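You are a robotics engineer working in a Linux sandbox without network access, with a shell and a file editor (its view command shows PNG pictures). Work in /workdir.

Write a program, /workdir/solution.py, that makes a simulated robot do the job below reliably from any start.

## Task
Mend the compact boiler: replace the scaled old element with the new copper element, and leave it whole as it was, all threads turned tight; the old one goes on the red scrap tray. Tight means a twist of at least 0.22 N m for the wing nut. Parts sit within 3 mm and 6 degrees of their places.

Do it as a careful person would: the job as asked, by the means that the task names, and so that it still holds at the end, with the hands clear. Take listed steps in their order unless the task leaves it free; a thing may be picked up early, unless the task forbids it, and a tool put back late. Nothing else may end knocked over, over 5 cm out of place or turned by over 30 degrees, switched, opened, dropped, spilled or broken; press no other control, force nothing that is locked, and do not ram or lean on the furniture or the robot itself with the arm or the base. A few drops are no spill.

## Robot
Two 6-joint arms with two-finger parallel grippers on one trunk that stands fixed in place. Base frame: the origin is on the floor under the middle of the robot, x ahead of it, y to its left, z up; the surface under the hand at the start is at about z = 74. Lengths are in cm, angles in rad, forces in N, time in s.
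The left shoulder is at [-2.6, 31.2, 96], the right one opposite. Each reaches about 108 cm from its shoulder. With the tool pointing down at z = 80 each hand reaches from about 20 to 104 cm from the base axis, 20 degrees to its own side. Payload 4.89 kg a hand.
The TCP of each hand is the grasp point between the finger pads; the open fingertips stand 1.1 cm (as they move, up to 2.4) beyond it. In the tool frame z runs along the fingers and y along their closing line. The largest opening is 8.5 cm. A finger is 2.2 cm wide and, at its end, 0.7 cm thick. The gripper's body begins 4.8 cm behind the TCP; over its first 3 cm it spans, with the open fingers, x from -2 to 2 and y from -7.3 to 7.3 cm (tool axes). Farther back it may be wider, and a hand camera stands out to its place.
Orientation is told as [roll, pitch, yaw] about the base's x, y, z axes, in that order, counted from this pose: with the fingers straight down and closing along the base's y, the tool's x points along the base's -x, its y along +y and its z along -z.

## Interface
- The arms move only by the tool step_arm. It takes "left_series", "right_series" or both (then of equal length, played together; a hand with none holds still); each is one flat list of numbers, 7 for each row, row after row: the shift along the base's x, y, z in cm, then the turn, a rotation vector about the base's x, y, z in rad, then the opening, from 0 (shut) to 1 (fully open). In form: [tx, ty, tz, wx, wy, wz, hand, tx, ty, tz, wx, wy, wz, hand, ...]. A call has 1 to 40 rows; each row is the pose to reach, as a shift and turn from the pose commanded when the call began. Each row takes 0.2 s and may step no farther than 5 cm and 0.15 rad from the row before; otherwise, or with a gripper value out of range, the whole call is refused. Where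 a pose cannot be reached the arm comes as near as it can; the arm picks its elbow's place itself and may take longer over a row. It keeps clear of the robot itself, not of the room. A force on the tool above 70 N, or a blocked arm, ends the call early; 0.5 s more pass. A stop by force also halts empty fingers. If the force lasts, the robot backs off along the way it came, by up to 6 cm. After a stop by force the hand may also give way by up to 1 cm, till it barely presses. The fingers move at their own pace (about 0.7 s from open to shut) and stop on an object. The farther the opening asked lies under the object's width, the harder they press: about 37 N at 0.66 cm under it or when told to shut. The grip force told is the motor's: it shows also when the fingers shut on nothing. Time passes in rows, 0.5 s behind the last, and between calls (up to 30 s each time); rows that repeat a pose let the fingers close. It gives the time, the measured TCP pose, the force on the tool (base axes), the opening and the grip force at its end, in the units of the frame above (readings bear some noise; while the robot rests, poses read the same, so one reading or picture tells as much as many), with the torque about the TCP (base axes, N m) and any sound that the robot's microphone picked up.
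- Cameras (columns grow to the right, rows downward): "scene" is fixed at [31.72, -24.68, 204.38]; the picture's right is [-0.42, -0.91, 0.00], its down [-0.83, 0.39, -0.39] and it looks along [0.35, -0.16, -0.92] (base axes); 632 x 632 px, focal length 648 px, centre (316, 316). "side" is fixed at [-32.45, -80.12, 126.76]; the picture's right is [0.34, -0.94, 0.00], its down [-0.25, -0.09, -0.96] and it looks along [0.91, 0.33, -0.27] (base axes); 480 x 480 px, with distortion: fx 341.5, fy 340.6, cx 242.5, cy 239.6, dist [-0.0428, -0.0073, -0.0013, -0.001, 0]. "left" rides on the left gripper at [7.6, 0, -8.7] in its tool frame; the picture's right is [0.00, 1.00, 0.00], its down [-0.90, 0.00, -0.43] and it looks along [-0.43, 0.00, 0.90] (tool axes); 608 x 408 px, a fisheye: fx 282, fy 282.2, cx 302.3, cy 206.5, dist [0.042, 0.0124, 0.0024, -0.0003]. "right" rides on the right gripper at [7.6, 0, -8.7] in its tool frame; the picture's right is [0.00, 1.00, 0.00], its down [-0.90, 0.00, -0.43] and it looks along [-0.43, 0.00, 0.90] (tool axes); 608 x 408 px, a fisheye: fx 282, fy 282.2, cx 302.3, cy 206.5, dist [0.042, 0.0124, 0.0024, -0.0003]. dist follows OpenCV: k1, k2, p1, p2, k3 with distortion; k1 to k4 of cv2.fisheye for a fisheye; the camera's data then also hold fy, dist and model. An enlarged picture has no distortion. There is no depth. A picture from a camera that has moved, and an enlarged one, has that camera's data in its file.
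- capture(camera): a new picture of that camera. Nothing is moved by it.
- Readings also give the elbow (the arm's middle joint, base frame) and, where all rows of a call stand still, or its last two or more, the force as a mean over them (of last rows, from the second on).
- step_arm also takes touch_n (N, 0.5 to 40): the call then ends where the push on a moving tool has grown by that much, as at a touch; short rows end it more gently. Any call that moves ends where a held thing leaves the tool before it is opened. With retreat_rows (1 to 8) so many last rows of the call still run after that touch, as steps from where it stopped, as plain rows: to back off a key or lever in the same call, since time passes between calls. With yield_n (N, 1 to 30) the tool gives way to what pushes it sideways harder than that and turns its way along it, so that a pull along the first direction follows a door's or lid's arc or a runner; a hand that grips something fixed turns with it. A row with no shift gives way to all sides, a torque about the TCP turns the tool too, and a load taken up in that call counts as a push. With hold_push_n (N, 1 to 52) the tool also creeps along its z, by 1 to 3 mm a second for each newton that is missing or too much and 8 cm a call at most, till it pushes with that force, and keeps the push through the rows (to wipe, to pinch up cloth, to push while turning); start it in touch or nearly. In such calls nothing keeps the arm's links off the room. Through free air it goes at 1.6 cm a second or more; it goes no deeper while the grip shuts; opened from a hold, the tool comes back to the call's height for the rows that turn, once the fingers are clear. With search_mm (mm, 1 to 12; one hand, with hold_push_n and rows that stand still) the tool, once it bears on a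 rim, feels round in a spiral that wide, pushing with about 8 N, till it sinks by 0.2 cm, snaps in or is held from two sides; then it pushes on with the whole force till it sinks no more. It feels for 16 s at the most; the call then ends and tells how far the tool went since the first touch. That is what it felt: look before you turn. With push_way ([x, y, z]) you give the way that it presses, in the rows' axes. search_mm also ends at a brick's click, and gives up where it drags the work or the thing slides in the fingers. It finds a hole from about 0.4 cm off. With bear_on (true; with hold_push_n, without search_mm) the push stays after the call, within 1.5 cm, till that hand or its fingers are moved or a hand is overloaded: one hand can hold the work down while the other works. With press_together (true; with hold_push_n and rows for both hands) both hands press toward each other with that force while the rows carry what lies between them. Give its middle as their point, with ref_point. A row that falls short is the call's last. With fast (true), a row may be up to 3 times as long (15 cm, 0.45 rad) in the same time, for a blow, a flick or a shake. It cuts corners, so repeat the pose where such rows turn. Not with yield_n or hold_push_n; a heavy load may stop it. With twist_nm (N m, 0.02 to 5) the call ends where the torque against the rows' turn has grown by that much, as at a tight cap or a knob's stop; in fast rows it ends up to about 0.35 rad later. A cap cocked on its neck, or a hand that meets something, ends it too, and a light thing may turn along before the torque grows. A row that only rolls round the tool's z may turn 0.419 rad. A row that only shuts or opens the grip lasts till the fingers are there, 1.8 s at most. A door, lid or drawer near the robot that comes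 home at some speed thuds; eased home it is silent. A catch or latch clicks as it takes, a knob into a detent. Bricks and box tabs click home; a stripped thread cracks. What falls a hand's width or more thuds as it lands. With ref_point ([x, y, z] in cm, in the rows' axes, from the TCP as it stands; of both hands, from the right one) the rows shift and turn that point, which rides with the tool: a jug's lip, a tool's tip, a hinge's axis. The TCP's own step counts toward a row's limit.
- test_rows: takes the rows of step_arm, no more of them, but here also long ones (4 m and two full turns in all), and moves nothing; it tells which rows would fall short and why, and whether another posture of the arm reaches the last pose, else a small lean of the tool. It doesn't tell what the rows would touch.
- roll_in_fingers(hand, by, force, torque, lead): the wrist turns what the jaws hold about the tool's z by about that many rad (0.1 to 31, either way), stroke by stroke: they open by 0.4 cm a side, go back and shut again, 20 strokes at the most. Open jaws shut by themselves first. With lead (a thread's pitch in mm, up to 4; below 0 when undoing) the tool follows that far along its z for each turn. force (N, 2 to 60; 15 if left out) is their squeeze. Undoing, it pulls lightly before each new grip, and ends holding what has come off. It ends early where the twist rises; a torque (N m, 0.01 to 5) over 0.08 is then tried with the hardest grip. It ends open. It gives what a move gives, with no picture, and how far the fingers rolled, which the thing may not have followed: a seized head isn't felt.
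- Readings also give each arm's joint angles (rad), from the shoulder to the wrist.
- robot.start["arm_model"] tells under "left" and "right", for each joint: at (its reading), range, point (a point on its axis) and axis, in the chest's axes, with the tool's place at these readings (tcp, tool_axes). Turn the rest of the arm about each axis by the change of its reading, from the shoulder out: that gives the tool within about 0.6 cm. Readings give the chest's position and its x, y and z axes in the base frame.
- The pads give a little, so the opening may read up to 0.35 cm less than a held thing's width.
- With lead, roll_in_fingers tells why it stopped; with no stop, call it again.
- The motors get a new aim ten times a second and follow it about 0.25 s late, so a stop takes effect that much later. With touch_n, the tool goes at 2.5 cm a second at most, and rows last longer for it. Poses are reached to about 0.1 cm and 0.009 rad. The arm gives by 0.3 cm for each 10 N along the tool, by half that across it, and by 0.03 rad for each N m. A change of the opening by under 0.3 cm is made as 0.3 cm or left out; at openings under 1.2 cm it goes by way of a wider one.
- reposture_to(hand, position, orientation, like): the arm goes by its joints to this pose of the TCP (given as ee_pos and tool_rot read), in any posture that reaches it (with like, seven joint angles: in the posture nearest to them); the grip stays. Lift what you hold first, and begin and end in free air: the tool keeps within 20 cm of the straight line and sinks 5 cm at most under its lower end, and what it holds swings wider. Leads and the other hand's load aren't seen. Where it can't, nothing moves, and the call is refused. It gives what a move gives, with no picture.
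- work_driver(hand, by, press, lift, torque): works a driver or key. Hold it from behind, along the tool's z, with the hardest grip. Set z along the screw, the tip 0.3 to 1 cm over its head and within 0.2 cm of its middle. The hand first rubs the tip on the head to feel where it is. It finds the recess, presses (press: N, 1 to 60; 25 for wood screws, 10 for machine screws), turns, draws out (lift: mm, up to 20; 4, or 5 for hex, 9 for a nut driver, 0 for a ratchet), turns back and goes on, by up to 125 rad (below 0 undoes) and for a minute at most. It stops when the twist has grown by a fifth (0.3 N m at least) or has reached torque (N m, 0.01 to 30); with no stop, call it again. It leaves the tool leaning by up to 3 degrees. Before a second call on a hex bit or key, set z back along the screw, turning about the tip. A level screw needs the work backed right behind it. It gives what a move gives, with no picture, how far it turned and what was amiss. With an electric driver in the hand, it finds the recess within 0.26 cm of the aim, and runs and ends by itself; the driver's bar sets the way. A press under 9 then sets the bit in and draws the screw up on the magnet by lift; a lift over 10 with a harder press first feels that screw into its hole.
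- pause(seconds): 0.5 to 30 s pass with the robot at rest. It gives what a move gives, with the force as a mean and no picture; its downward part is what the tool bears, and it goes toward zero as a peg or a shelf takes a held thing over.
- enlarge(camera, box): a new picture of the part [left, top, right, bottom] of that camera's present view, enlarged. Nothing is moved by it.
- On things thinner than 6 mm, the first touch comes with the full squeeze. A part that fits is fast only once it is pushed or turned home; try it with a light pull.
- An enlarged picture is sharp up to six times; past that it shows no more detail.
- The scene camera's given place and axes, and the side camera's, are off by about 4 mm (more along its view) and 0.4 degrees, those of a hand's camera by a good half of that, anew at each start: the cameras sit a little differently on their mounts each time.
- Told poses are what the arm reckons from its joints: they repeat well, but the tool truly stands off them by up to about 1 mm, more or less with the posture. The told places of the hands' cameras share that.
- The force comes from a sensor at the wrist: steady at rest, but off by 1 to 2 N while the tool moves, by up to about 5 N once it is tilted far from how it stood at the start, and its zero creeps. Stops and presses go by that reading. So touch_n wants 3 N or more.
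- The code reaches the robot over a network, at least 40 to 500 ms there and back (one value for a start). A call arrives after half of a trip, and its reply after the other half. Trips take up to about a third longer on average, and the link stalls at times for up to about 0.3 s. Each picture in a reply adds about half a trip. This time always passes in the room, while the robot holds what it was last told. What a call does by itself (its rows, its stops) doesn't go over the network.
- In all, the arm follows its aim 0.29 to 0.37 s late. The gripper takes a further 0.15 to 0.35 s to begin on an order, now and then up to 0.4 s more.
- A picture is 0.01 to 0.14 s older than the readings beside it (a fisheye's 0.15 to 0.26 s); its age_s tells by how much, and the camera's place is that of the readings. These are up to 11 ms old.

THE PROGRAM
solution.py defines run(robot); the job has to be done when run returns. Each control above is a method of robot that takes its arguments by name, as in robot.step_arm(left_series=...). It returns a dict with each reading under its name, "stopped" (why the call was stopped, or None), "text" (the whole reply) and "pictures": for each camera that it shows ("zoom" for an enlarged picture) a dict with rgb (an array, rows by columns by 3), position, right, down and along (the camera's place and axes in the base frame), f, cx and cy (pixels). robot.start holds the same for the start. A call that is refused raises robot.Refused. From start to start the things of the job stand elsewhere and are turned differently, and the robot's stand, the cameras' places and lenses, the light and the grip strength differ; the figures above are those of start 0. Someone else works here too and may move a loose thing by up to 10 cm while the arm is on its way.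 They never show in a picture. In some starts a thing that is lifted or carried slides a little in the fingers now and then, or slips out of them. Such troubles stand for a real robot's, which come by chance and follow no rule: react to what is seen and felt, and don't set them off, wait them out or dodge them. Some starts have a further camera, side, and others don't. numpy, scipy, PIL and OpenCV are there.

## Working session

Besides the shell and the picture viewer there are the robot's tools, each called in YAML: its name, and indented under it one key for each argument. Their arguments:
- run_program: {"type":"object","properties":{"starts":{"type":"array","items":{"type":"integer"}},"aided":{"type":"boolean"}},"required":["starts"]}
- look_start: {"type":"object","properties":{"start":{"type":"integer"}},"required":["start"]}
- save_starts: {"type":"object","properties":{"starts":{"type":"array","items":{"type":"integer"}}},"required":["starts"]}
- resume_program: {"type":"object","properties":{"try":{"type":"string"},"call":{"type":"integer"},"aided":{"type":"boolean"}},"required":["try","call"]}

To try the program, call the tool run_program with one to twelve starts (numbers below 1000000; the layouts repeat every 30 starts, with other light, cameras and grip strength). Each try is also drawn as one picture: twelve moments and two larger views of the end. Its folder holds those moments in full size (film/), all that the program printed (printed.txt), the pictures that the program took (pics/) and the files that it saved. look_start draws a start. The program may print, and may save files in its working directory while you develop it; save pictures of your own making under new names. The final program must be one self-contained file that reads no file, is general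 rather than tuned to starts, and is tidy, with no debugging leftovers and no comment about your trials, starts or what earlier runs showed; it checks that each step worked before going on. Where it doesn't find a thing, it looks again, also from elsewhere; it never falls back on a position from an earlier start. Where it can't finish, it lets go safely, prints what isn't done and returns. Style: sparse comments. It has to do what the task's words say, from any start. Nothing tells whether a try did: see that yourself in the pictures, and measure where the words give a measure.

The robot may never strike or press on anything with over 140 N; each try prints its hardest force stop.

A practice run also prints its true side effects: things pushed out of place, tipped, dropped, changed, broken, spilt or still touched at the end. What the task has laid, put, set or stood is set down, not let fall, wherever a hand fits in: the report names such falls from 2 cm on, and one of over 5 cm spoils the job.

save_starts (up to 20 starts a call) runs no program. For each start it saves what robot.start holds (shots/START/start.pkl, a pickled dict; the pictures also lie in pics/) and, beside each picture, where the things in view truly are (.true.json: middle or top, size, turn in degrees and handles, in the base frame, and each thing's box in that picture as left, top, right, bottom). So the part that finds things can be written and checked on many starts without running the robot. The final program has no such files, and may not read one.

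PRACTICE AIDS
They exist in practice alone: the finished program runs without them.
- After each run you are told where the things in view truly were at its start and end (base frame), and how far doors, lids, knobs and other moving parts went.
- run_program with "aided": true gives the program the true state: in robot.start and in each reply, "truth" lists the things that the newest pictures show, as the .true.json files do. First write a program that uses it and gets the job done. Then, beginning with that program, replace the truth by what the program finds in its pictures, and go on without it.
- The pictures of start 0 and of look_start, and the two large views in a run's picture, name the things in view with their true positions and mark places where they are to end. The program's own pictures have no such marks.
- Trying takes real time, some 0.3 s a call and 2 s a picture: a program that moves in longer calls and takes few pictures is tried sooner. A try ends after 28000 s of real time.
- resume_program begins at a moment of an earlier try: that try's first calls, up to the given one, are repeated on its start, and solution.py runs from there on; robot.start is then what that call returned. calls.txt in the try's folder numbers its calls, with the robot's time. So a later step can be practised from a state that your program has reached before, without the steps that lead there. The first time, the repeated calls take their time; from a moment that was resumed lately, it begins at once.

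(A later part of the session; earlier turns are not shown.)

```bash
cd /workdir && cat src/d_vision.py; cat dev/hooks.py dev/x_drop.py dev/x4.py dev/x5.py dev/show.sh
```

```text
# ---------------------------------------------------------------- vision

MOUNT_SPREAD = np.array([0.3, 0.25, 0.35, 0.005, 0.005, 0.005])
SLOPES = 12


class View:
    """A picture with its camera; a hand camera's place is corrected by its arm's calibration."""

    def __init__(self, picture, arm=None):
        self.lens, self.arm, self.rgb = picture, arm, np.asarray(picture['rgb'])
        axes = np.array([picture[key] for key in ('right', 'down', 'along')], float).T
        left, _, right = np.linalg.svd(axes)
        self.told = pose(picture['position'], left @ right)
        self.tool = arm.pose if arm else np.eye(4)
        self.hand = [(fingers(round(arm.width, 1)), arm.pose)] if arm else []
        self.load = [(arm.part.shape, arm.pose @ arm.held)] if arm and arm.part else []
        self.fields = {}

    def mounted(self, mount):
        camera = pose(self.told[:3, 3], self.tool[:3, :3])
        return camera @ twist(mount) @ inv(camera) @ self.told

    @property
    def frame(self):
        return self.mounted(self.arm.mount) if self.arm else self.told

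    def project(self, points, frame=None):
        local = apply(inv(self.frame if frame is None else frame), points)
        return lens_pixels(self.lens, local)

    def contains(self, pixels, border=3):
        height, width = self.rgb.shape[:2]
        return ((pixels > border) & (pixels < (width - 1 - border, height - 1 - border))).all(axis=-1)

    def scale(self, point):
        """Pixels for each cm at this point."""
        return self.lens['f'] / max(apply(inv(self.frame), point)[2], 1.0)

    def field(self, level):
        """Squared colour gradient with doubled angle, at a level of the picture pyramid."""
        if level not in self.fields:
            image = np.log(self.rgb.astype(np.float32) + 14)
            for _ in range(level):
                image = cv2.pyrDown(image)
            image = cv2.GaussianBlur(image, (0, 0), 0.7 if level else 1.1)
            grey = image.mean(axis=2, keepdims=True)
            image = grey * 0.5 + (image - grey) * 1.5
            dx, dy = (cv2.Sobel(image, cv2.CV_32F, *order) / 8 for order in ((1, 0), (0, 1)))
            field = np.dstack([(dx * dx - dy * dy).sum(axis=2), (2 * dx * dy).sum(axis=2)])
            floor = max(0.012 ** 2, 6 * np.median(np.linalg.norm(field, axis=2)))
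            self.fields[level] = field / np.float32(floor)
        return self.fields[level]

    def votes(self, level, blur, known):
        """For each slope a picture of where such edges stand out, all stacked with gaps.

        The hand, its load and the edges of the known things are left out."""
        fine = max(level - 2, 0)
        field = self.field(fine)
        mask = np.ones(field.shape[:2], np.float32)

        def drawn(T, points):
            return np.clip(16 * self.project(apply(T, points)) / 2 ** fine, -30000, 30000).astype(np.int32)

        for shape, T in self.hand + self.load:
            for corners in shape.corners:
                cv2.fillConvexPoly(mask, cv2.convexHull(drawn(T, corners)), 0, shift=4)
        mask = cv2.erode(mask, None, iterations=2 ** (level - fine))
        for shape, T in known:
            index = self.visible(shape, T, [other for other in known if other[1] is not T])
            ends = drawn(T, shape.points[index, None] + shape.ways[index, None] * [[-0.2], [0.2]])
            width = np.clip(round(0.2 * self.scale(apply(T, shape.middle)) / 2 ** fine), 1, 5)
            cv2.polylines(mask, list(ends), False, 0, int(width), shift=4)
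        field = field * (mask / (np.linalg.norm(field, axis=2) + 2))[..., None]
        for _ in range(level - fine):
            field = cv2.pyrDown(field)
        field = cv2.GaussianBlur(field, (0, 0), blur)
        layers = [np.maximum(field @ np.float32([math.cos(angle), math.sin(angle)]), -0.2)
                  for angle in np.arange(SLOPES) * 2 * math.pi / SLOPES]
        clutter = cv2.GaussianBlur(np.mean(layers, axis=0), (0, 0), 4 * blur)
        return np.vstack([np.pad(layer - clutter, ((0, len(layer)), (0, 0))) for layer in layers])

    def visible(self, shape, T, others=()):
        eye = self.frame[:3, 3]
        index = shape.edges(apply(inv(T), eye))
        points = apply(T, shape.points[index])
        keep = self.contains(self.project(points))
        for other, place in [*others, *self.hand]:
            back = inv(place)
            keep[keep] = ~other.hides(apply(back, eye), apply(back, points[keep]))
        return index[keep]

    def exposure(self, shape, T, others):
        """The share of the shape's edges that are in the picture and behind nothing else."""
        facing = shape.edges(apply(inv(T), self.frame[:3, 3]))
        return shape.weights[self.visible(shape, T, others)].sum() / (shape.weights[facing].sum() + 1)

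    def hues(self, shape, T, others):
        """Colours without their brightness, taken a little inside the shape's edges."""
        points = 0.7 * shape.points[self.visible(shape, T, others)] + 0.3 * shape.middle
        pixels = self.project(apply(T, points)).round().astype(int)
        columns, rows = pixels[self.contains(pixels)].T
        colours = np.log(cv2.blur(self.rgb, (5, 5))[rows, columns] + 14.0)
        return colours - colours.mean(axis=1, keepdims=True)

    def normals(self, points, ways):
        pixels = self.project(points)
        along = unit(self.project(points + 0.02 * ways) - pixels)
        return pixels, along[:, ::-1] * (1, -1)

    def match(self, pixels, normals, blur):
        """For each sample the offset to the edge across it and the trust in that, both soft by blur pixels."""
        level = int(np.clip(math.log2(max(blur / 2.5, 1)), 0, 3))
        size = 2 ** level
        span = math.ceil(2.5 * blur / size) + 2
        steps = np.arange(-span, span + 1)
        grid = pixels[:, None] / size + normals[:, None] * steps[:, None]
        field = cv2.remap(self.field(level), grid.astype(np.float32), None, cv2.INTER_LINEAR)
        power = np.maximum((field * doubled(normals)[:, None]).sum(axis=2), 0)
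        before, here, after = (np.sqrt(power[:, k:2 * span - 1 + k]) for k in range(3))
        peak = (here > before) & (here >= after)
        offsets = (steps[1:-1] + peak * 0.5 * (after - before) / np.maximum(2 * here - before - after, 1e-6)) * size
        votes = peak * here ** 2 / (here ** 2 + 1) * np.exp(-0.5 * (offsets / blur) ** 2)
        chosen = votes * np.sqrt(here)
        return (chosen * offsets).sum(axis=1) / (chosen.sum(axis=1) + 1e-9), votes.max(axis=1)


def lens_pixels(lens, local):
    x, y, z = np.moveaxis(local, -1, 0)
    k = lens.get('dist')
    if lens.get('model') == 'fisheye':
        radius = np.hypot(x, y) + 1e-9
        angle = np.arctan2(radius, z)
        gain = angle * np.polyval([*k[3::-1], 1], angle ** 2) / radius
    else:
        gain = 1 / np.maximum(z, 1e-3)
        if k is not None:
            square = np.minimum((x * x + y * y) * gain ** 2, 2)
            gain = gain * (1 + k[0] * square + k[1] * square ** 2)
    return np.stack([lens['cx'] + lens['f'] * gain * x, lens['cy'] + lens.get('fy', lens['f']) * gain * y], axis=-1)


def doubled(normals):
    return np.c_[normals[:, 0] ** 2 - normals[:, 1] ** 2, 2 * normals[:, 0] * normals[:, 1]]


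def overlaps(points, ways):
    """For each pair of edge samples, how nearly they fall together."""
    return np.exp(-((points[:, None] - points) ** 2).sum(axis=2)) * (ways @ ways.T) ** 2


def twist(numbers):
    return pose(numbers[:3], rot(numbers[3:]))


def support(shape, T, views, others=(), strict=False):
    """The share of the expected edges that the pictures show.

    If strict, edges that fall together count once, and the weakest slope counts for half."""
    shares, weights = [0.0], [5.0]
    for view in views:
        index = view.visible(shape, T, others)
        if len(index):
            pixels, normals = view.normals(apply(T, shape.points[index]), shape.ways[index] @ T[:3, :3].T)
            trust = view.match(pixels, normals, max(1.0, shape.tolerance * view.scale(apply(T, shape.middle))))[1]
            lengths = shape.weights[index]
            if strict:
                size = shape.radius * view.scale(apply(T, shape.middle)) / 8.5
                crowd = overlaps(pixels / size, normals) @ lengths
                lengths = lengths * np.median(crowd) / crowd
            slopes = (normals @ circle(1, count=16).T) ** 4 * lengths[:, None]
            share, weakest = trust @ lengths / lengths.sum(), (trust @ slopes / (slopes.sum(axis=0) + 2)).min()
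            shares.append(math.sqrt(share * weakest) if strict else share)
            weights.append(lengths.sum())
    return np.average(shares, weights=weights)


def fit(shape, start, views, spread, reach, others=(), axes=None, calibrate=None):
    """Refines a pose on the edges within reach (cm). spread holds its six uncertainties in the given axes.

    With calibrate, that arm's camera mount is refined along with it."""
    axes = start if axes is None else axes
    rest = inv(axes) @ start
    mount = calibrate.mount.copy() if calibrate else np.zeros(6)
    numbers = np.r_[np.zeros(6), mount]
    sigma = np.r_[np.maximum(spread, 1e-5), MOUNT_SPREAD if calibrate else np.full(6, 1e-5)]
    free = np.flatnonzero(sigma > 2e-5)

    def pixels_at(view, points, values):
        frame = view.mounted(values[6:]) if calibrate and view.arm is calibrate else None
        return view.project(apply(axes @ twist(values[:6]) @ rest, points), frame)

    T, chosen = start, None
    softness = [*np.geomspace(max(reach / 2, 0.04), 0.04, 3 + int(3 * math.log2(max(reach / 0.08, 1)))), 0.03, 0.03]
    for step, soft in enumerate(softness):
        if step % 3 == 0:
            chosen = [view.visible(shape, T, others) for view in views]
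        H, g = np.diag(sigma[free] ** -2.0), -numbers[free] / sigma[free] ** 2
        for view, index in zip(views, chosen):
            if not len(index):
                continue
            points = shape.points[index]
            pixels, normals = view.normals(apply(T, points), shape.ways[index] @ T[:3, :3].T)
            blur = max(1.0, soft * view.scale(apply(T, shape.middle)))
            offsets, trust = view.match(pixels, normals, blur)
            J = np.array([((pixels_at(view, points, numbers + 1e-4 * np.eye(12)[k]) - pixels) * normals).sum(axis=1)
                          for k in free]) / 1e-4
            weight = trust * shape.weights[index] / (1.5 * blur) ** 2
            H, g = H + (J * weight) @ J.T, g + J @ (weight * offsets)
        numbers[free] += np.linalg.solve(H, g)
        T = axes @ twist(numbers[:6]) @ rest
        if calibrate:
            calibrate.mount = numbers[6:].copy()
    return T, support(shape, T, views, others)


def ranked(finds):
    return sorted(finds, key=lambda found: -found[1])


def best(finds):
    return ranked(finds)[0]


def quadratic(points):
    terms = np.c_[np.ones(len(points)), points]
    return np.stack([terms[:, a] * terms[:, b] for a in range(4) for b in range(a, 4)], axis=1).astype(np.float32)


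def rater(shape, places, step, view, ballot, offset):
    """A function that rates a stance at each of these places, which lie close together as the view sees them."""
    frame, middle = view.frame, places.mean(axis=0)
    probes = np.array(list(itertools.product((-0.4, 0, 0.4), repeat=3))) * (np.ptp(places, axis=0) + step)
    terms, solver = quadratic(places - middle), np.linalg.pinv(quadratic(probes))
    size = step * view.scale(middle + offset)
    level = int(np.clip(round(math.log2(max(size / 3, 1))), 0, 4))
    votes = ballot(level, max(0.5, round(1.3 * size / 2 ** level) / 5))

    def rate(stance):
        index = shape.sketch((frame[:3, 3] - middle - stance[:3, 3]) @ stance[:3, :3])
        points = apply(stance, shape.points[index]) + middle
        ahead = points + 0.02 * shape.ways[index] @ stance[:3, :3].T
        pixels = view.project(np.vstack([points + probes[:, None], ahead[None]]), frame) / 2 ** level
        along = unit(pixels[-1] - pixels[len(probes) // 2])
        rarity = 1 / overlaps(pixels[-1] * 2 ** level / (1.5 * size), along).sum(axis=1)
        layer = np.round(np.arctan2(-along[:, 0], along[:, 1]) / math.pi * SLOPES) % SLOPES
        pixels[..., 1] += layer * (len(votes) // SLOPES)
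        spots = terms @ (solver @ pixels[:-1].reshape(len(probes), -1)).astype(np.float32)
        seen = np.vstack([cv2.remap(votes, batch, None, cv2.INTER_NEAREST)
                          for batch in np.array_split(spots.reshape(len(places), -1, 2), 1 + len(places) // 30000)])
        slopes = np.float32((circle(1, count=8)[:4] @ along.T) ** 4 * (rarity / rarity.mean()) ** 0.7)
        shares = slopes / (slopes.sum(axis=1, keepdims=True) + 4) @ seen.T
        return (shares.mean(axis=0) + shares.min(axis=0)) * math.sqrt(rarity.mean())

    return rate


def search(shape, stances, places, step, views, count, crowd=3, known=()):
    """So many of the best poses among all stances set at all places; no more than a crowd lie close together."""
    raters = []
    for view in views:
        extent = np.linalg.norm(places.mean(axis=0) - view.frame[:3, 3]) / 2.2
        tiles = np.unique((places - places.min(axis=0)) // extent, axis=0, return_inverse=True)[1].ravel()
        ballot = functools.cache(functools.partial(view.votes, known=known))
        raters += [(members, rater(shape, places[members], step, view, ballot, apply(stances[0], shape.middle)))
                   for members in (np.flatnonzero(tiles == tile) for tile in range(tiles.max() + 1))]
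    highest, choice = np.full(len(places), -np.inf), np.zeros(len(places), int)
    for row, stance in enumerate(stances):
        scores = np.zeros(len(places))
        for members, rate in raters:
            scores[members] += rate(stance)
        choice[scores > highest] = row
        highest = np.maximum(highest, scores)
    found = []
    for index in np.argsort(-highest)[:300 * count]:
        T = shifted(stances[choice[index]], places[index])
        near = [other for other in found if np.linalg.norm(apply(T - other, shape.middle)) < 7 * step]
        if len(near) < crowd and all(differ(T, other, 2.5 * step, 0.4) for other in near):
            found.append(T)
        if len(found) == count:
            break
    return found


def grid(middle, span, step):
    steps = [np.arange(-round(half / step), round(half / step) + 1) * step for half in np.broadcast_to(span, 2)]
    return np.array([(x, y, 0) for x in steps[0] for y in steps[1]]) + middle


def stacked(places, span, step):
    return np.vstack([places + Z * height for height in swings(0, span, step)])

# ================================================================ development hooks
import pickle, sys, time, traceback
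np.set_printoptions(precision=2, suppress=True, linewidth=220)
_LOG = open('log.txt', 'w'); _REC = []; _S = dict(call=0, t=0, truth={}, job=None)
def _log(*a): print(f"[{_S['call']:4d} {_S['t']:6.1f}]", *a, file=_LOG, flush=True)
_NAMES = {'cover': 'service cover', 'thermostat': 'stem thermostat', 'left wing nut': 'wing nut', 'right wing nut': 'wing nut', 'clamp frame': 'clamp frame',
          'old element': 'scaled old element', 'new element': 'new copper element', 'scrap tray': 'scrap tray', 'boiler': 'compact boiler'}
class _Robot:
    def __init__(s, r): s.r = r; s.start = r.start; s.Refused = r.Refused; s.note(r.start)
    def note(s, rep):
        _S['t'] = rep.get('t', _S['t'])
        if rep.get('truth') is not None: _S['truth'] = rep['truth']
    def __getattr__(s, name):
        def call(**kw):
            rep = getattr(s.r, name)(**kw); _S['call'] += 1; s.note(rep)
            for p in (rep.get('pictures') or {}).values(): p['call'] = _S['pic'] = _S.get('pic', -1) + 1
            if name == 'step_arm':
                side = 'left' if 'left_series' in kw else 'right'; ser = kw[side + '_series']; job = _S['job']
                B = inv(job.board.T) if job and job.board.T is not None else np.eye(4)
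                ex = [l for l in rep['text'].split('\n') if not l.startswith(('t:', 'left_', 'right_', 'chest', 'left joints', 'right joints'))]
                _log(f"   {side[0]} n={len(ser)//7} {({k: v for k, v in kw.items() if 'series' not in k}) or ''} p={apply(B, rep[side+'_ee_pos'])} r={np.array(rep[side+'_tool_rot'])}",
                     f"f={np.array(rep[side+'_ft_force'])} tz={rep[side+'_ft_torque'][2]} w={rep[side+'_opening']} g={rep[side+'_grasp_force']}", ' | '.join(ex).replace("; the commanded pose now lies on the row's line, as far along as the tool got", '')[:260])
            return rep
        return call
def _vs(thing, T):
    c = [t for t in _S['truth'] or [] if t['name'] == _NAMES.get(thing.name) and 'centre' in t]
    if not c: return ''
    m = apply(T, thing.shape.middle); t = min(c, key=lambda t: np.linalg.norm(t['centre'] - m))
    return f"ERR {m - t['centre']} yaw {math.degrees(wrap(yaw_of(T) - math.radians(t['yaw'] + 90), math.pi)):.1f} tilt {math.degrees(tilt(T)):.1f}/{t.get('tilt')}"
_fit = fit; _LAST = []; _PICS = {}
def _names(): return {id(v): k for k, v in globals().items() if isinstance(v, Shape)}
def _vrec(v): return dict(call=v.lens.get('call'), tool=v.tool, width=v.width, mount=v.arm.mount.copy() if v.arm else None, lens=v.lens)
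def fit(shape, start, views, spread, reach, others=(), axes=None, calibrate=None):
    T, seen = _fit(shape, start, views, spread, reach, others, axes, calibrate)
    names = _names()
    _LAST.append(dict(shape=names[id(shape)], start=start, T=T, seen=seen, spread=spread, reach=reach, axes=axes, others=[(names[id(s)], P) for s, P in others], views=[_vrec(v) for v in views]))
    return T, seen
_vinit = View.__init__
def _vi(s, picture, arm=None): _vinit(s, picture, arm); s.width = arm.width if arm else None
View.__init__ = _vi
_OUT = open('fits.pkl', 'wb')
def _keep(r, kind, thing, job):
    r = dict(r, kind=kind, name=thing.name, truth=_S['truth'], call=_S['call'], board=job.board.T)
    r['views'] = [dict(v, lens=dict(v['lens'], rgb=cv2.imencode('.png', np.asarray(v['lens']['rgb']))[1] if kind in ('scan', 'measure') else None)) for v in r['views']]
    pickle.dump(r, _OUT); _OUT.flush()
def _wrap(name, who):
    f = getattr(Job, name)
    def g(s, *a, **k):
        del _LAST[:]; thing = who(s, *a)
        try: return f(s, *a, **k)
        finally:
            if _LAST:
                r = _LAST[-1] if name == 'calibrate' else max(_LAST, key=lambda r: r['seen']); _keep(r, name, thing, s)
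                L = inv(s.board.T) @ r['T']; d = (r['T'] - _LAST[0]['start'])[:3, 3]
                _log(f"{name} {thing.name}: seen {r['seen']:.2f} at {L[:3,3]} yaw {math.degrees(yaw_of(L)):.1f} moved {d} {_vs(thing, r['T'])}", np.r_[s.arm.mount[:3], 100 * s.arm.mount[3:]] if name == 'calibrate' else '')
            else: _log(name, thing.name, 'hidden')
            del _LAST[:]
    setattr(Job, name, g)
_wrap('check', lambda s, t, *a: t); _wrap('check_grip', lambda s: s.arm.part); _wrap('calibrate', lambda s: s.boiler)
_matches = Job.matches
def _m(s, thing, starts, views, *a):
    del _LAST[:]; t = time.process_time(); finds = _matches(s, thing, starts, views, *a); kind = 'measure' if sys._getframe(1).f_code.co_name == 'examine' else 'scan'
    if finds: _keep(dict(_LAST[0], T=finds[0][0], seen=finds[0][1]), kind, thing, s)
    _log(kind, thing.name, f'cpu {time.process_time() - t:.0f}', ' | '.join(f"{x:.2f} {apply(inv(s.board.T) @ T, thing.shape.middle)} t{tilt(T):.2f}" for T, x in finds[:4]), _vs(thing, finds[0][0]) if finds else '')
    del _LAST[:]; return finds
Job.matches = _m
def _say(name):
    f = getattr(Job, name)
    def g(s, *a, **k):
        _log('>>', name, *[x.name if isinstance(x, Thing) else (x.base.name, x.pose[:3, 3], round(tilt(x.pose), 2)) if isinstance(x, Place) else (x.width, x.cost) if isinstance(x, Grip) else '' for x in a])
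        r = f(s, *a, **k)
        if name == 'lower': _log('<<', name, r, 'height', round(s.height_over(a[0]), 2), _vs(s.arm.part, s.arm.pose @ s.arm.held))
        return r
    setattr(Job, name, g)
for _n in ('pick', 'put', 'lower', 'press', 'unscrew', 'tighten', 'locate', 'let_go', 'shove'):
    if hasattr(Job, _n): _say(_n)
_jinit = Job.__init__
def _ji(s, robot): _S['job'] = s; _jinit(s, robot)
Job.__init__ = _ji
_print = print
class _Limit(Exception): pass
def print(*a, **k):
    if 'file' not in k: _log('PRINT', *a); a = (f"[{_S['call']} {_S['t']}]", *a)
    _print(*a, **k)
    if 'file' not in k and 'Trying again' in str(a):
        _S['troubles'] = _S.get('troubles', 0) + 1 + 6 * ('not found' in str(a))
        if _S['troubles'] > _MAXTROUBLE: raise _Limit()
_MAXTROUBLE = 8
_run = run
def run(robot):
    try: _run(_Robot(robot))
    except _Limit: _print('dev limit')
    except Exception: _print(traceback.format_exc()[-250:]); _log(traceback.format_exc())

_RNG = []; _DROPS = collections.Counter()
_travel, _play = Job.travel, Arm.play
def _t(s, goal, *a, **k):
    if not _RNG: _RNG.append(np.random.default_rng(int(abs(s.robot.start['left_ee_pos'][0]) * 100) + _SEED))
    s.arm.inject = bool(s.arm.part) and _DROPS[s.arm.part.name] > 0
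    try: _travel(s, goal, *a, **k)
    finally: s.arm.inject = False
def _p(s, rows, **k):
    if not getattr(s, 'inject', False): return _play(s, rows, **k)
    s.inject = False; _DROPS[s.part.name] -= 1; cut = int(_RNG[0].integers(0, max(1, len(rows) - 5))); _S['troubles'] = -1
    _log('INJECT', s.part.name, cut, len(rows))
    _play(s, rows[:cut] + [(T, min(8.5, s.width + 1.0)) for T, _ in (rows + rows[-1:] * 4)[cut:cut + 4]]); s.set_jaw(0)
Job.travel, Arm.play = _t, _p
def _drop(name, n=1): _DROPS[name] += n
_SEED = 0

_steps0 = Job.steps
_PLAN = [('take the cover off', 'cover'), ('take the thermostat off', 'thermostat'), ('take the left wing nut off', 'left wing nut'),
         ('take the right wing nut off', 'right wing nut'), ('take the clamp frame off', 'clamp frame'), ('put the old element on the scrap tray', 'old element'),
         ('fit the new element', 'new element'), ('fit the clamp frame', 'clamp frame'), ('screw the left wing nut on', 'left wing nut'),
         ('screw the right wing nut on', 'right wing nut'), ('fit the thermostat', 'thermostat'), ('fit the cover', 'cover')]
_WEIGHT = np.array([1.5, 1, .6, .6, 1.5, 1.5, .8, 1.5, .6, .6, 1, 1.5]); _COUNT = 3
def _steps4(self):
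    _RNG.append(np.random.default_rng(int(self.robot.start['pictures']['scene']['rgb'].astype(int).sum()) % 100000 + _SEED))
    chosen = dict(_PLAN[k] for k in _RNG[0].choice(12, _COUNT, False, _WEIGHT / _WEIGHT.sum()))
    for step in _steps0(self):
        if step[0] in chosen: yield 'd', _drop, chosen[step[0]]
        yield step
Job.steps = _steps4
_MAXTROUBLE = 6
_COUNT = 2; _WEIGHT = np.array([1, 1.5, .8, .8, 1, 1, 1.5, 1, .8, .8, 1.5, 1])
#!/bin/bash
# show.sh run from to [all]
awk -v a=$2 -v b=$3 '{n=substr($0,2,4)+0; if(n>=a&&n<=b) print}' /workdir/runs/$1/log.txt | if [ -z "$4" ]; then grep -E -v " n=[0-9]+ .*g=[0-9.-]+ $"; else cat; fi | cut -c1-${5:-240}
```

```bash
cd /workdir && for s in 122 124 130 133; do echo == $s; grep -n -A6 INJECT runs/025_start$s/log.txt | cut -c1-230; done; echo; grep -E "PRINT|INJECT|>> |measure|scan" runs/025_start126/log.txt | tail -50 | cut -c1-250
```

```text
== 122
240:[ 217  744.8] INJECT clamp frame 2 9
241-[ 218  747.0]    r n=6  p=[ 0.08  0.03 97.42] r=[0.01 0.   1.33] f=[-0.1  0.2  1.3] tz=-0.06 w=6.6 g=0.0 
242-[ 219  749.0]    r n=1  p=[ 0.1   0.01 97.39] r=[0.01 0.   1.33] f=[-0.4  0.1  1.1] tz=-0.04 w=0.0 g=35.7 
243-[ 219  749.0] PRINT Trying again: the clamp frame slipped out of the fingers.
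244-[ 220  750.6]    r n=1  p=[ 0.1   0.01 97.39] r=[0.01 0.   1.33] f=[-0.8  0.3  1.3] tz=-0.03 w=2.79 g=0.0 
245-[ 221  753.4]    r n=5 {'touch_n': 10} p=[  0.1   -0.01 101.37] r=[-0.01 -0.01  1.33] f=[-0.2  0.6  0.7] tz=-0.05 w=2.79 g=0.1 
246-[ 222  756.4]    r n=10  p=[-10.27   3.39 103.55] r=[ 0.   -0.    0.61] f=[0.2 0.  1. ] tz=-0.03 w=8.49 g=0.2 
--
445:[ 403 1369.3] INJECT thermostat 13 19
446-[ 404 1373.9]    r n=17  p=[ -0.01   0.19 104.36] r=[ 0.   -0.15  0.02] f=[ 0.3 -0.4  1.2] tz=0.0 w=4.96 g=0.1 
447-[ 405 1375.7]    r n=1  p=[  0.     0.17 104.38] r=[ 0.   -0.15  0.02] f=[0.1 0.1 0.6] tz=-0.01 w=0.0 g=37.7 heard: thud, thud, thud
448-[ 405 1375.7] PRINT Trying again: the thermostat slipped out of the fingers.
449-[ 406 1377.5]    r n=1  p=[  0.     0.17 104.37] r=[ 0.   -0.15  0.02] f=[0.2 0.  0.9] tz=-0.01 w=2.79 g=0.2 
450-[ 407 1380.3]    r n=5 {'touch_n': 10} p=[ -0.51  -0.05 108.36] r=[ 0.   -0.15  0.02] f=[0.6 0.4 0.6] tz=-0.03 w=2.79 g=0.1 
451-[ 407 1380.3] >> locate thermostat
== 124
158:[ 141  481.6] INJECT old element 2 17
159-[ 142  484.2]    l n=6  p=[  0.01  12.13 106.86] r=[-0.    0.    0.74] f=[-0.1 -0.5  0. ] tz=0.0 w=2.99 g=0.0 
160-[ 143  485.9]    l n=1  p=[  0.01  12.11 106.86] r=[-0.    0.    0.74] f=[-0.3 -0.8  0.1] tz=0.0 w=0.0 g=30.1 
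161-[ 143  485.9] PRINT Trying again: the old element slipped out of the fingers.
162-[ 144  487.7]    l n=1  p=[  0.01  12.11 106.86] r=[-0.    0.    0.74] f=[-0.3 -0.5  0.2] tz=-0.01 w=2.81 g=0.1 
163-[ 145  490.4]    l n=5 {'touch_n': 10} p=[  0.    12.1  110.78] r=[-0.    0.    0.74] f=[-0.4  0.  -0.5] tz=-0.01 w=2.81 g=0.0 
164-[ 146  496.2]    l n=18  p=[-21.14  24.35  97.38] r=[ 0.  -0.  -0.1] f=[-0.7 -0.6  0.9] tz=0.01 w=8.53 g=0.1 
--
394:[ 351 1055.5] INJECT thermostat 12 19
395-[ 352 1059.9]    l n=16  p=[  0.08   0.11 104.42] r=[-0.   -0.15 -0.31] f=[-1.1 -0.9  0.3] tz=0.01 w=4.97 g=0.1 heard: thud
396-[ 353 1061.6]    l n=1  p=[  0.08   0.11 104.41] r=[ 0.   -0.15 -0.31] f=[-0.9 -1.1 -0.1] tz=0.02 w=0.0 g=23.6 heard: thud
397-[ 353 1061.6] PRINT Trying again: the thermostat slipped out of the fingers.
398-[ 354 1063.3]    l n=1  p=[  0.08   0.11 104.42] r=[ 0.   -0.15 -0.31] f=[-0.8 -1.3 -0.1] tz=0.03 w=2.81 g=0.0 
399-[ 355 1066.1]    l n=6 {'touch_n': 10} p=[ -0.48   0.27 108.38] r=[ 0.   -0.15 -0.31] f=[-1.  -1.2 -0.4] tz=0.02 w=2.81 g=0.1 
400-[ 355 1066.1] >> locate thermostat
== 130
49:[  48  152.0] INJECT thermostat 1 20
50-[  49  154.0]    r n=5  p=[ -3.09 -10.2  104.42] r=[0.01 0.   0.26] f=[ 0.2  0.6 -0.6] tz=-0.01 w=5.0 g=0.0 
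51-[  50  155.9]    r n=1  p=[ -3.09 -10.16 104.43] r=[0.   0.   0.26] f=[ 0.5  0.1 -0.5] tz=0.0 w=0.0 g=30.5 
52-[  50  155.9] PRINT Trying again: the thermostat slipped out of the fingers.
53-[  51  157.3]    r n=1  p=[ -3.09 -10.16 104.43] r=[0.   0.   0.26] f=[ 0.5  0.7 -0.5] tz=0.0 w=2.8 g=0.1 
54-[  52  159.9]    r n=5 {'touch_n': 10} p=[ -3.09 -10.17 108.37] r=[0.   0.   0.26] f=[-0.3  0.1 -0.5] tz=-0.01 w=2.8 g=0.1 
55-[  53  164.5]    r n=15  p=[ -8.21 -28.5   96.25] r=[ 0.   -0.    0.18] f=[ 0.1 -0.1  0.2] tz=0.02 w=8.48 g=0.1 
--
456:[ 408 1205.7] INJECT cover 2 26
457-[ 409 1208.0]    r n=6  p=[-11.23  23.82  99.19] r=[-0.13 -0.2   1.31] f=[-0.5 -0.2 -0.1] tz=-0.02 w=3.64 g=0.1 heard: thud
458-[ 410 1209.6]    r n=1  p=[-11.26  23.87  99.12] r=[-0.13 -0.2   1.31] f=[-0.2 -0.2  0.2] tz=0.0 w=0.0 g=27.6 
459-[ 410 1209.6] PRINT Trying again: the cover slipped out of the fingers.
460-[ 411 1210.9]    r n=1  p=[-11.26  23.87  99.13] r=[-0.13 -0.2   1.31] f=[-0.2 -0.2 -0.1] tz=-0.01 w=2.8 g=0.1 
461-[ 412 1213.5]    r n=5 {'touch_n': 10} p=[-11.77  23.1  103.01] r=[-0.14 -0.21  1.31] f=[-0.2 -0.9 -0.3] tz=0.01 w=2.8 g=0.1 
462-[ 413 1220.8]    r n=32  p=[-42.23 -33.87 121.93] r=[ 0.01 -0.   -0.  ] f=[ 0.2  0.5 -0.3] tz=0.01 w=8.52 g=0.1 
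== 133
223:[ 194  578.0] INJECT clamp frame 1 9
224-[ 195  580.0]    r n=5  p=[-1.71 -1.76 97.34] r=[0.   0.   1.01] f=[-0.5 -0.4 -0.4] tz=0.01 w=6.64 g=0.1 
225-[ 196  581.9]    r n=1  p=[-1.67 -1.77 97.31] r=[0.   0.   1.01] f=[-0.7 -0.6  0.6] tz=0.01 w=0.0 g=37.4 
226-[ 196  581.9] PRINT Trying again: the clamp frame slipped out of the fingers.
227-[ 197  583.6]    r n=1  p=[-1.67 -1.77 97.31] r=[0.   0.   1.01] f=[-0.8 -0.7  0.5] tz=0.01 w=2.8 g=0.1 
228-[ 198  586.3]    r n=5 {'touch_n': 10} p=[ -1.67  -1.77 101.35] r=[0.   0.   1.01] f=[-0.8 -0.7  0.4] tz=-0.01 w=2.8 g=0.1 
229-[ 199  589.0]    r n=9  p=[-10.03   3.21 103.53] r=[-0.   -0.    0.39] f=[-0.9 -0.4  0.2] tz=0.0 w=8.51 g=0.1 
--
472:[ 420 1274.5] INJECT cover 12 20
473-[ 421 1278.7]    r n=16  p=[ -1.31   1.52 106.54] r=[-0.   -0.2   1.01] f=[-0.7  0.1 -0.7] tz=0.03 w=3.61 g=0.1 
474-[ 422 1280.4]    r n=1  p=[ -1.33   1.54 106.52] r=[-0.   -0.2   1.01] f=[-1.2 -0.1 -0.3] tz=0.02 w=0.0 g=38.3 heard: thud, thud
475-[ 422 1280.4] PRINT Trying again: the cover slipped out of the fingers.
476-[ 423 1282.2]    r n=1  p=[ -1.33   1.54 106.53] r=[-0.   -0.2   1.01] f=[-0.9  0.2 -0.2] tz=0.02 w=2.8 g=0.3 
477-[ 424 1284.9]    r n=5 {'touch_n': 10} p=[ -1.41   0.76 110.41] r=[-0.   -0.2   1.01] f=[-0.4 -0.4 -0.5] tz=0.02 w=2.8 g=0.1 
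478-[ 424 1284.9] >> locate cover

[ 178  563.6] scan new element cpu 27 0.24 [ 0.02 -0.03 87.83] t0.11 | 0.24 [ 0.03 -0.04 87.83] t0.10 | 0.23 [ 20.4  -17.35  83.44] t2.12 | 0.21 [ 20.26 -19.04  84.33] t2.11 ERR [-27.17  14.43   8.63] yaw -13.9 tilt 6.5/137
[ 182  605.5] measure new element cpu 7 0.28 [ 0.21  0.15 88.28] t0.24 | 0.28 [ 0.22  0.16 88.3 ] t0.24 | 0.26 [ 1.13 -0.19 87.55] t0.34 | 0.25 [-0.22 -0.24 87.79] t0.14 ERR [-27.02  14.64   9.08] yaw -10.5 tilt 13.5/137
[ 182  605.5] >> pick new element (2.16, 0.0)
[ 188  626.4] PRINT Trying again: the fingers missed the new element.
[ 196  638.3] >> locate new element
[ 202  651.6] scan new element cpu 28 0.28 [-0.2  -0.02 87.88] t0.04 | 0.28 [-0.2  -0.02 87.88] t0.04 | 0.28 [ 0.48 -0.15 87.45] t0.36 | 0.25 [ 0.64  0.09 88.16] t0.35 ERR [-27.39  14.4    8.68] yaw -11.2 tilt 2.1/137
[ 206  692.7] measure new element cpu 7 0.27 [ 1.78 -1.12 86.31] t0.36 | 0.26 [ 0.12  0.09 88.26] t0.21 | 0.26 [ 1.01 -0.1  89.  ] t0.60 | 0.25 [ 1.27  0.4  88.04] t0.52 ERR [-25.27  13.63   7.11] yaw -21.7 tilt 20.7/137
[ 212  717.7] scan new element cpu 23 0.26 [ 0.1  -0.07 88.06] t0.12 | 0.25 [ 0.04 -0.06 88.05] t0.15 | 0.21 [-0.26  0.19 87.88] t0.15 | 0.20 [ 19.93 -16.1   83.64] t2.10 ERR [-27.09  14.4    8.86] yaw -16.3 tilt 7.0/137
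[ 216  758.6] measure new element cpu 7 0.29 [ 0.19  0.11 88.04] t0.18 | 0.28 [ 0.25  0.08 88.03] t0.20 | 0.27 [ 0.32 -0.35 87.31] t0.25 | 0.26 [ 1.17 -0.15 87.58] t0.36 ERR [-27.02  14.59   8.84] yaw -13.5 tilt 10.1/137
[ 216  758.6] >> pick new element (2.16, 0.0)
[ 218  774.7] PRINT Trying again: the new element is not where it was.
[ 225  786.6] >> locate new element
[ 231  799.9] scan new element cpu 26 0.28 [ 0.42 -0.18 87.44] t0.33 | 0.27 [-0.18 -0.04 87.85] t0.04 | 0.27 [-0.18 -0.04 87.85] t0.05 | 0.23 [ 0.68  0.1  88.2 ] t0.35 ERR [-26.76  14.34   8.24] yaw -15.2 tilt 19.0/137
[ 235  841.0] measure new element cpu 7 0.25 [ 1.04 -0.14 87.55] t0.32 | 0.25 [ 1.   -0.08 88.75] t0.55 | 0.25 [ 0.48  0.16 88.16] t0.31 | 0.24 [ 1.   -0.13 87.56] t0.31 ERR [-26.15  14.48   8.35] yaw -18.4 tilt 18.3/137
[ 239  861.5] measure new element cpu 10 0.15 [ 20.26 -17.02  82.6 ] t2.08 | 0.09 [ 24.5  -18.38  79.14] t2.40 | 0.09 [ 24.5  -18.38  79.14] t2.40 | 0.09 [ 24.5  -18.38  79.14] t2.40 ERR [-4.53  0.8   3.4 ] yaw -87.7 tilt 119.3/137
[ 245  890.3] scan new element cpu 24 0.25 [-0.01 -0.03 88.03] t0.17 | 0.24 [ 0.08 -0.07 88.04] t0.13 | 0.21 [ 19.98 -16.07  83.57] t2.10 | 0.21 [ 0.36  0.01 87.86] t0.18 ERR [-27.2   14.43   8.83] yaw -15.9 tilt 9.9/137
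[ 249  931.3] measure new element cpu 7 0.26 [ 1.03 -0.11 87.61] t0.33 | 0.26 [ 0.11  0.14 88.28] t0.22 | 0.25 [ 0.18  0.13 88.26] t0.23 | 0.25 [ 0.99  0.44 88.06] t0.45 ERR [-26.16  14.51   8.41] yaw -18.2 tilt 18.7/137
[ 253  951.9] measure new element cpu 9 0.12 [ 19.98 -15.86  82.91] t2.15 | 0.09 [ 24.49 -18.41  79.09] t2.41 | 0.09 [ 24.49 -18.41  79.09] t2.41 | 0.09 [ 24.49 -18.41  79.09] t2.41 ERR [-4.99  1.91  3.71] yaw 0.2 tilt 123.5/137
[ 259  979.1] scan new element cpu 24 0.27 [-0.16  0.32 87.47] t0.08 | 0.27 [-0.2   0.34 87.45] t0.08 | 0.26 [ 1.01 -0.52 86.85] t0.10 | 0.24 [ 0.08  0.21 87.69] t0.17 ERR [-27.41  14.75   8.27] yaw -13.6 tilt 4.4/137
[ 263 1020.2] measure new element cpu 6 0.25 [ 1.07 -0.21 87.49] t0.34 | 0.23 [ 1.03 -0.09 87.56] t0.33 | 0.23 [ 0.52 -0.34 87.32] t0.35 | 0.23 [ 0.84  0.35 88.01] t0.41 ERR [-26.11  14.41   8.29] yaw -20.6 tilt 19.7/137
[ 269 1044.1] scan new element cpu 25 0.25 [ 0.14 -0.26 87.61] t0.27 | 0.23 [-0.33 -0.19 87.79] t0.11 | 0.22 [ 0.38 -0.24 87.52] t0.17 | 0.22 [-0.16 -0.12 87.19] t0.24 ERR [-27.02  14.23   8.41] yaw -9.1 tilt 15.5/137
[ 273 1084.5] measure new element cpu 7 0.28 [ 0.24  0.04 88.12] t0.23 | 0.27 [ 1.1  -0.13 87.56] t0.34 | 0.26 [ 1.06 -0.09 87.59] t0.33 | 0.25 [ 0.41 -0.   87.97] t0.24 ERR [-26.96  14.54   8.92] yaw -10.9 tilt 13.2/137
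[ 273 1084.5] >> pick new element (2.16, 0.0)
[ 275 1100.5] PRINT Trying again: the new element is not where it was.
[ 282 1112.2] >> locate new element
[ 288 1125.5] scan new element cpu 23 0.27 [-0.19 -0.02 87.89] t0.04 | 0.27 [-0.18 -0.02 87.89] t0.04 | 0.27 [ 0.4   0.06 87.55] t0.02 | 0.27 [ 0.37 -0.17 87.36] t0.31 ERR [-27.38  14.41   8.69] yaw -10.8 tilt 2.6/137
[ 292 1166.5] measure new element cpu 6 0.27 [-0.01  0.07 88.28] t0.19 | 0.26 [ 0.09  0.05 88.25] t0.20 | 0.25 [ 1.51 -0.25 87.53] t0.47 | 0.24 [ 1.34 -0.22 87.5 ] t0.42 ERR [-27.21  14.53   9.08] yaw -9.9 tilt 10.7/137
[ 298 1190.7] scan new element cpu 24 0.26 [-0.04 -0.06 88.05] t0.17 | 0.25 [ 0.05 -0.08 88.05] t0.13 | 0.22 [ 0.26  0.1  88.09] t0.17 | 0.20 [ 19.72 -16.17  84.07] t2.10 ERR [-27.22  14.39   8.85] yaw -15.5 tilt 10.0/137
[ 302 1231.6] measure new element cpu 7 0.30 [-0.01  0.06 88.19] t0.19 | 0.28 [-0.02  0.06 88.21] t0.19 | 0.28 [ 0.37  0.07 88.06] t0.24 | 0.28 [ 0.36  0.09 88.07] t0.24 ERR [-27.21  14.51   8.99] yaw -12.4 tilt 11.1/137
[ 302 1231.6] >> pick new element (2.16, 0.0)
[ 308 1252.9] PRINT Trying again: the fingers missed the new element.
[ 316 1265.3] >> locate new element
[ 322 1278.6] scan new element cpu 26 0.28 [-0.15 -0.02 87.87] t0.05 | 0.27 [-0.16 -0.03 87.89] t0.04 | 0.26 [ 0.39  0.08 88.13] t0.24 | 0.26 [ 0.44  0.12 88.14] t0.25 ERR [-27.34  14.41   8.67] yaw -12.4 tilt 3.0/137
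[ 326 1319.7] measure new element cpu 6 0.30 [ 0.15  0.15 88.03] t0.17 | 0.29 [ 0.35 -0.32 87.31] t0.30 | 0.28 [ 0.24  0.11 88.02] t0.20 | 0.26 [ 0.34 -0.41 87.28] t0.26 ERR [-27.07  14.63   8.83] yaw -13.5 tilt 9.6/137
[ 326 1319.7] >> pick new element (2.16, 0.0)
[ 332 1336.8] PRINT Trying again: the fingers missed the new element.
[ 340 1350.0] >> locate new element
[ 346 1363.4] scan new element cpu 24 0.28 [ 0.4   0.04 88.  ] t0.33 | 0.27 [-0.19 -0.03 87.89] t0.05 | 0.27 [-0.19 -0.03 87.87] t0.05 | 0.27 [ 0.46 -0.17 87.42] t0.36 ERR [-26.81  14.56   8.8 ] yaw -17.9 tilt 18.8/137
[ 350 1404.5] measure new element cpu 7 0.27 [ 0.89 -0.03 87.6 ] t0.26 | 0.26 [ 0.91 -0.05 87.59] t0.27 | 0.25 [ 0.61  0.33 88.06] t0.33 | 0.25 [ 0.45  0.22 88.09] t0.27 ERR [-26.31  14.56   8.4 ] yaw -16.9 tilt 15.1/137
[ 356 1429.6] scan new element cpu 22 0.28 [-0.   -0.04 88.02] t0.16 | 0.27 [ 0.04 -0.04 88.03] t0.14 | 0.21 [ 20.05 -15.32  83.48] t2.10 | 0.21 [ 19.99 -16.01  83.6 ] t2.10 ERR [-27.19  14.42   8.82] yaw -16.1 tilt 9.2/137
[ 360 1470.5] measure new element cpu 7 0.27 [ 1.12 -0.13 87.59] t0.35 | 0.26 [ 0.13  0.13 88.27] t0.22 | 0.26 [ 0.19  0.13 88.24] t0.23 | 0.25 [ 1.    0.39 88.08] t0.45 ERR [-26.07  14.51   8.39] yaw -18.3 tilt 20.1/137
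[ 366 1494.9] scan new element cpu 21 0.25 [ 0.39 -0.64 86.9 ] t0.34 | 0.23 [ 0.87 -0.34 87.56] t0.37 | 0.22 [ 0.76  0.27 88.84] t0.47 | 0.22 [ 0.89 -0.32 87.57] t0.37 ERR [-26.71  13.88   7.7 ] yaw 0.6 tilt 19.8/137
[ 370 1535.4] measure new element cpu 6 0.27 [ 1.11 -0.22 87.48] t0.33 | 0.26 [ 0.95 -0.1  87.63] t0.31 | 0.25 [ 0.4  -0.33 87.35] t0.31 | 0.24 [ 0.46  0.54 87.38] t0.34 ERR [-26.07  14.42   8.28] yaw -19.3 tilt 19.0/137
[ 370 1535.4] >> pick new element (2.16, 0.28)
[ 376 1553.4] PRINT Trying again: the fingers missed the new element.
[ 384 1564.9] >> locate new element
[ 390 1578.1] scan new element cpu 24 0.27 [-0.18 -0.04 87.89] t0.05 | 0.25 [ 0.38  0.18 87.65] t0.36 | 0.23 [ 1.43 -0.18 86.76] t0.24 | 0.23 [ 0.71  0.3  88.42] t0.35 ERR [-27.37  14.39   8.69] yaw -11.3 tilt 2.6/137
[ 394 1619.2] measure new element cpu 6 0.30 [ 1.92 -1.13 86.24] t0.36 | 0.30 [ 1.89 -1.17 86.32] t0.38 | 0.28 [ 0.11  0.11 88.3 ] t0.20 | 0.26 [ 0.14  0.07 88.29] t0.21 ERR [-25.13  13.64   7.04] yaw -21.7 tilt 20.6/137
[ 394 1619.2] >> pick new element (2.16, 0.28)
[ 396 1634.1] PRINT Trying again: the new element is not where it was.
```

```bash
cd /workdir && cat dev/audit.py; OMP_NUM_THREADS=1 python dev/audit.py runs/025_* 2>&1 | cut -c1-220 | head -60
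```

```text
"""First and last true pose of every part in aided runs, in the boiler's frame."""
import sys,pickle,numpy as np,math,re
np.set_printoptions(precision=2,suppress=True,linewidth=200)
def recs(d):
    f=open(f'{d}/fits.pkl','rb')
    while True:
        try: yield pickle.load(f)
        except EOFError: return
for d in sys.argv[1:]:
    first,last,B={}, {},None
    for r in recs(d):
        tr=r['truth'] or []
        for t in tr:
            if t['name']=='compact boiler' and 'centre' in t: B=t
        if B is None: continue
        a=math.radians(B['yaw']+90); R=np.array([[math.cos(a),-math.sin(a),0],[math.sin(a),math.cos(a),0],[0,0,1]])
        for t in tr:
            if 'centre' not in t: continue
            p=R.T@(np.array(t['centre'])-B['centre']); n=t['name']
            if n=='wing nut': n+=' L' if p[1]>0 else ' R'
            if n.startswith('wing') and abs(p[0]+1)>2: continue
            v=(p,t.get('yaw',B['yaw'])-B['yaw'],t.get('tilt'),r['call']); first.setdefault(n,v); last[n]=v
    out=[]
    for n in last:
        if n in('compact boiler','scrap tray','scaled old element'): continue
        f=first['scaled old element'] if n=='new copper element' else first[n]; l=last[n]
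        out.append(f"{n.split()[-1] if 'nut' not in n else 'nut'+n[-1]} {np.linalg.norm((l[0]-f[0])[:2]):.2f}/{(l[0]-f[0])[2]:+.2f} {((l[1]-f[1]+180)%360-180):.0f}°t{l[2]}")
    tz=[abs(float(x)) for x in re.findall(r'n=1  .*tz=(\S+) w=1\.[3-9]',open(f'{d}/log.txt').read())]
    print(d.split('/')[-1],' | '.join(out),'tz',sorted(tz)[-3:])
print(list(first))
025_start120 element 0.00/+0.00 0°t0 | cover 0.14/+0.00 0°t0 | board 0.10/+0.00 0°t0 | frame 0.10/+0.00 0°t0 | nutL 0.14/+0.00 70°t0 | nutR 0.10/+0.00 73°t0 | thermostat 0.10/+0.00 118°t0 | t-shirt 0.10/+0.00 0°tNone | l
025_start121 element 0.02/+0.00 -179°t0 | cover 0.08/+0.00 0°t0 | board 0.50/+0.00 1°t0 | gasket 0.13/+0.00 0°t0 | frame 0.13/+0.00 -1°t0 | nutL 0.18/+0.00 75°t0 | nutR 0.11/+0.00 -121°t0 | thermostat 0.13/+0.00 0°t0 | t
025_start122 element 0.10/+0.00 -180°t0 | cover 28.58/-14.20 1°t0 | board 0.04/+0.00 1°t0 | frame 0.10/+0.00 0°t0 | nutL 0.14/+0.00 75°t0 | nutR 0.14/+0.00 76°t0 | thermostat 52.84/-88.20 -103°t90 | t-shirt 0.98/+0.00 0°
025_start123 element 0.15/+0.00 -180°t0 | cover 0.02/+0.00 0°t0 | board 0.04/+0.00 1°t0 | frame 0.10/+0.00 1°t0 | nutL 0.14/+0.00 76°t0 | nutR 0.14/+0.00 89°t0 | thermostat 0.02/+0.00 177°t0 | t-shirt 0.87/+0.00 0°tNone 
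025_start124 element 0.00/+0.00 -179°t0 | cover 28.95/-14.20 0°t0 | board 0.10/+0.00 0°t0 | gasket 0.20/+0.00 0°t0 | frame 0.10/+0.00 0°t0 | nutL 0.00/+0.00 75°t0 | nutR 0.00/+0.00 75°t0 | thermostat 49.21/-88.20 51°t90 
025_start126 element 30.73/-7.90 17°t137 | cover 28.95/-14.20 0°t0 | board 0.14/+0.00 0°t0 | gasket 0.14/+0.00 0°t0 | frame 12.16/-0.60 1°t0 | nutL 0.00/+0.00 0°t0 | nutR 0.00/+0.00 0°t0 | thermostat 34.46/-9.60 0°t0 | t
025_start127 element 0.10/+0.00 -1°t0 | cover 0.10/+0.00 0°t0 | board 0.00/+0.00 0°t0 | frame 0.10/+0.00 0°t0 | nutL 0.00/+0.00 75°t0 | gasket 0.10/+0.00 0°t0 | nutR 0.10/+0.00 -3°t0 | thermostat 0.10/+0.00 42°t0 | t-shi
025_start128 element 0.14/+0.00 0°t0 | cover 0.14/+0.00 0°t0 | board 0.10/+0.00 0°t0 | gasket 0.14/+0.00 0°t0 | frame 0.10/+0.00 0°t0 | nutL 0.10/+0.00 75°t0 | nutR 0.14/+0.00 74°t0 | thermostat 0.14/+0.00 -1°t0 | t-shir
025_start130 element 0.14/+0.00 -180°t0 | cover 43.68/-89.40 163°t0 | board 0.10/+0.00 0°t0 | frame 0.14/+0.00 0°t0 | nutL 0.00/+0.00 84°t0 | nutR 0.10/+0.00 87°t0 | thermostat 0.10/+0.00 -49°t0 | t-shirt 0.10/+0.00 0°tN
025_start131 element 0.10/+0.00 -1°t0 | cover 0.00/+0.00 0°t0 | board 0.00/+0.00 0°t0 | gasket 0.00/+0.00 0°t0 | frame 0.00/+0.00 0°t0 | nutL 0.00/+0.00 71°t0 | nutR 0.00/+0.00 75°t0 | thermostat 0.00/+0.00 5°t0 | t-shir
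025_start133 element 0.10/+0.00 0°t0 | cover 46.08/-89.40 44°t180 | board 0.10/+0.00 0°t0 | frame 0.00/+0.00 0°t0 | nutL 0.00/+0.00 -53°t0 | nutR 0.00/+0.00 73°t0 | thermostat 0.00/+0.00 -1°t0 | t-shirt 0.00/+0.00 0°tNon
025_start134 element 0.00/+0.00 -1°t0 | cover 0.10/+0.00 0°t0 | board 0.10/+0.00 0°t0 | gasket 0.10/+0.00 0°t0 | frame 0.14/+0.00 0°t0 | nutL 0.00/+0.00 74°t0 | nutR 0.10/+0.00 70°t0 | thermostat 0.10/+0.00 -1°t0 | t-shi
['new copper element', 'service cover', 'compact boiler', 'repair board', 'scrap tray', 'oval gasket', 'clamp frame', 'wing nut L', 'wing nut R', 'stem thermostat', 'scaled old element', 'blue t-shirt']
```

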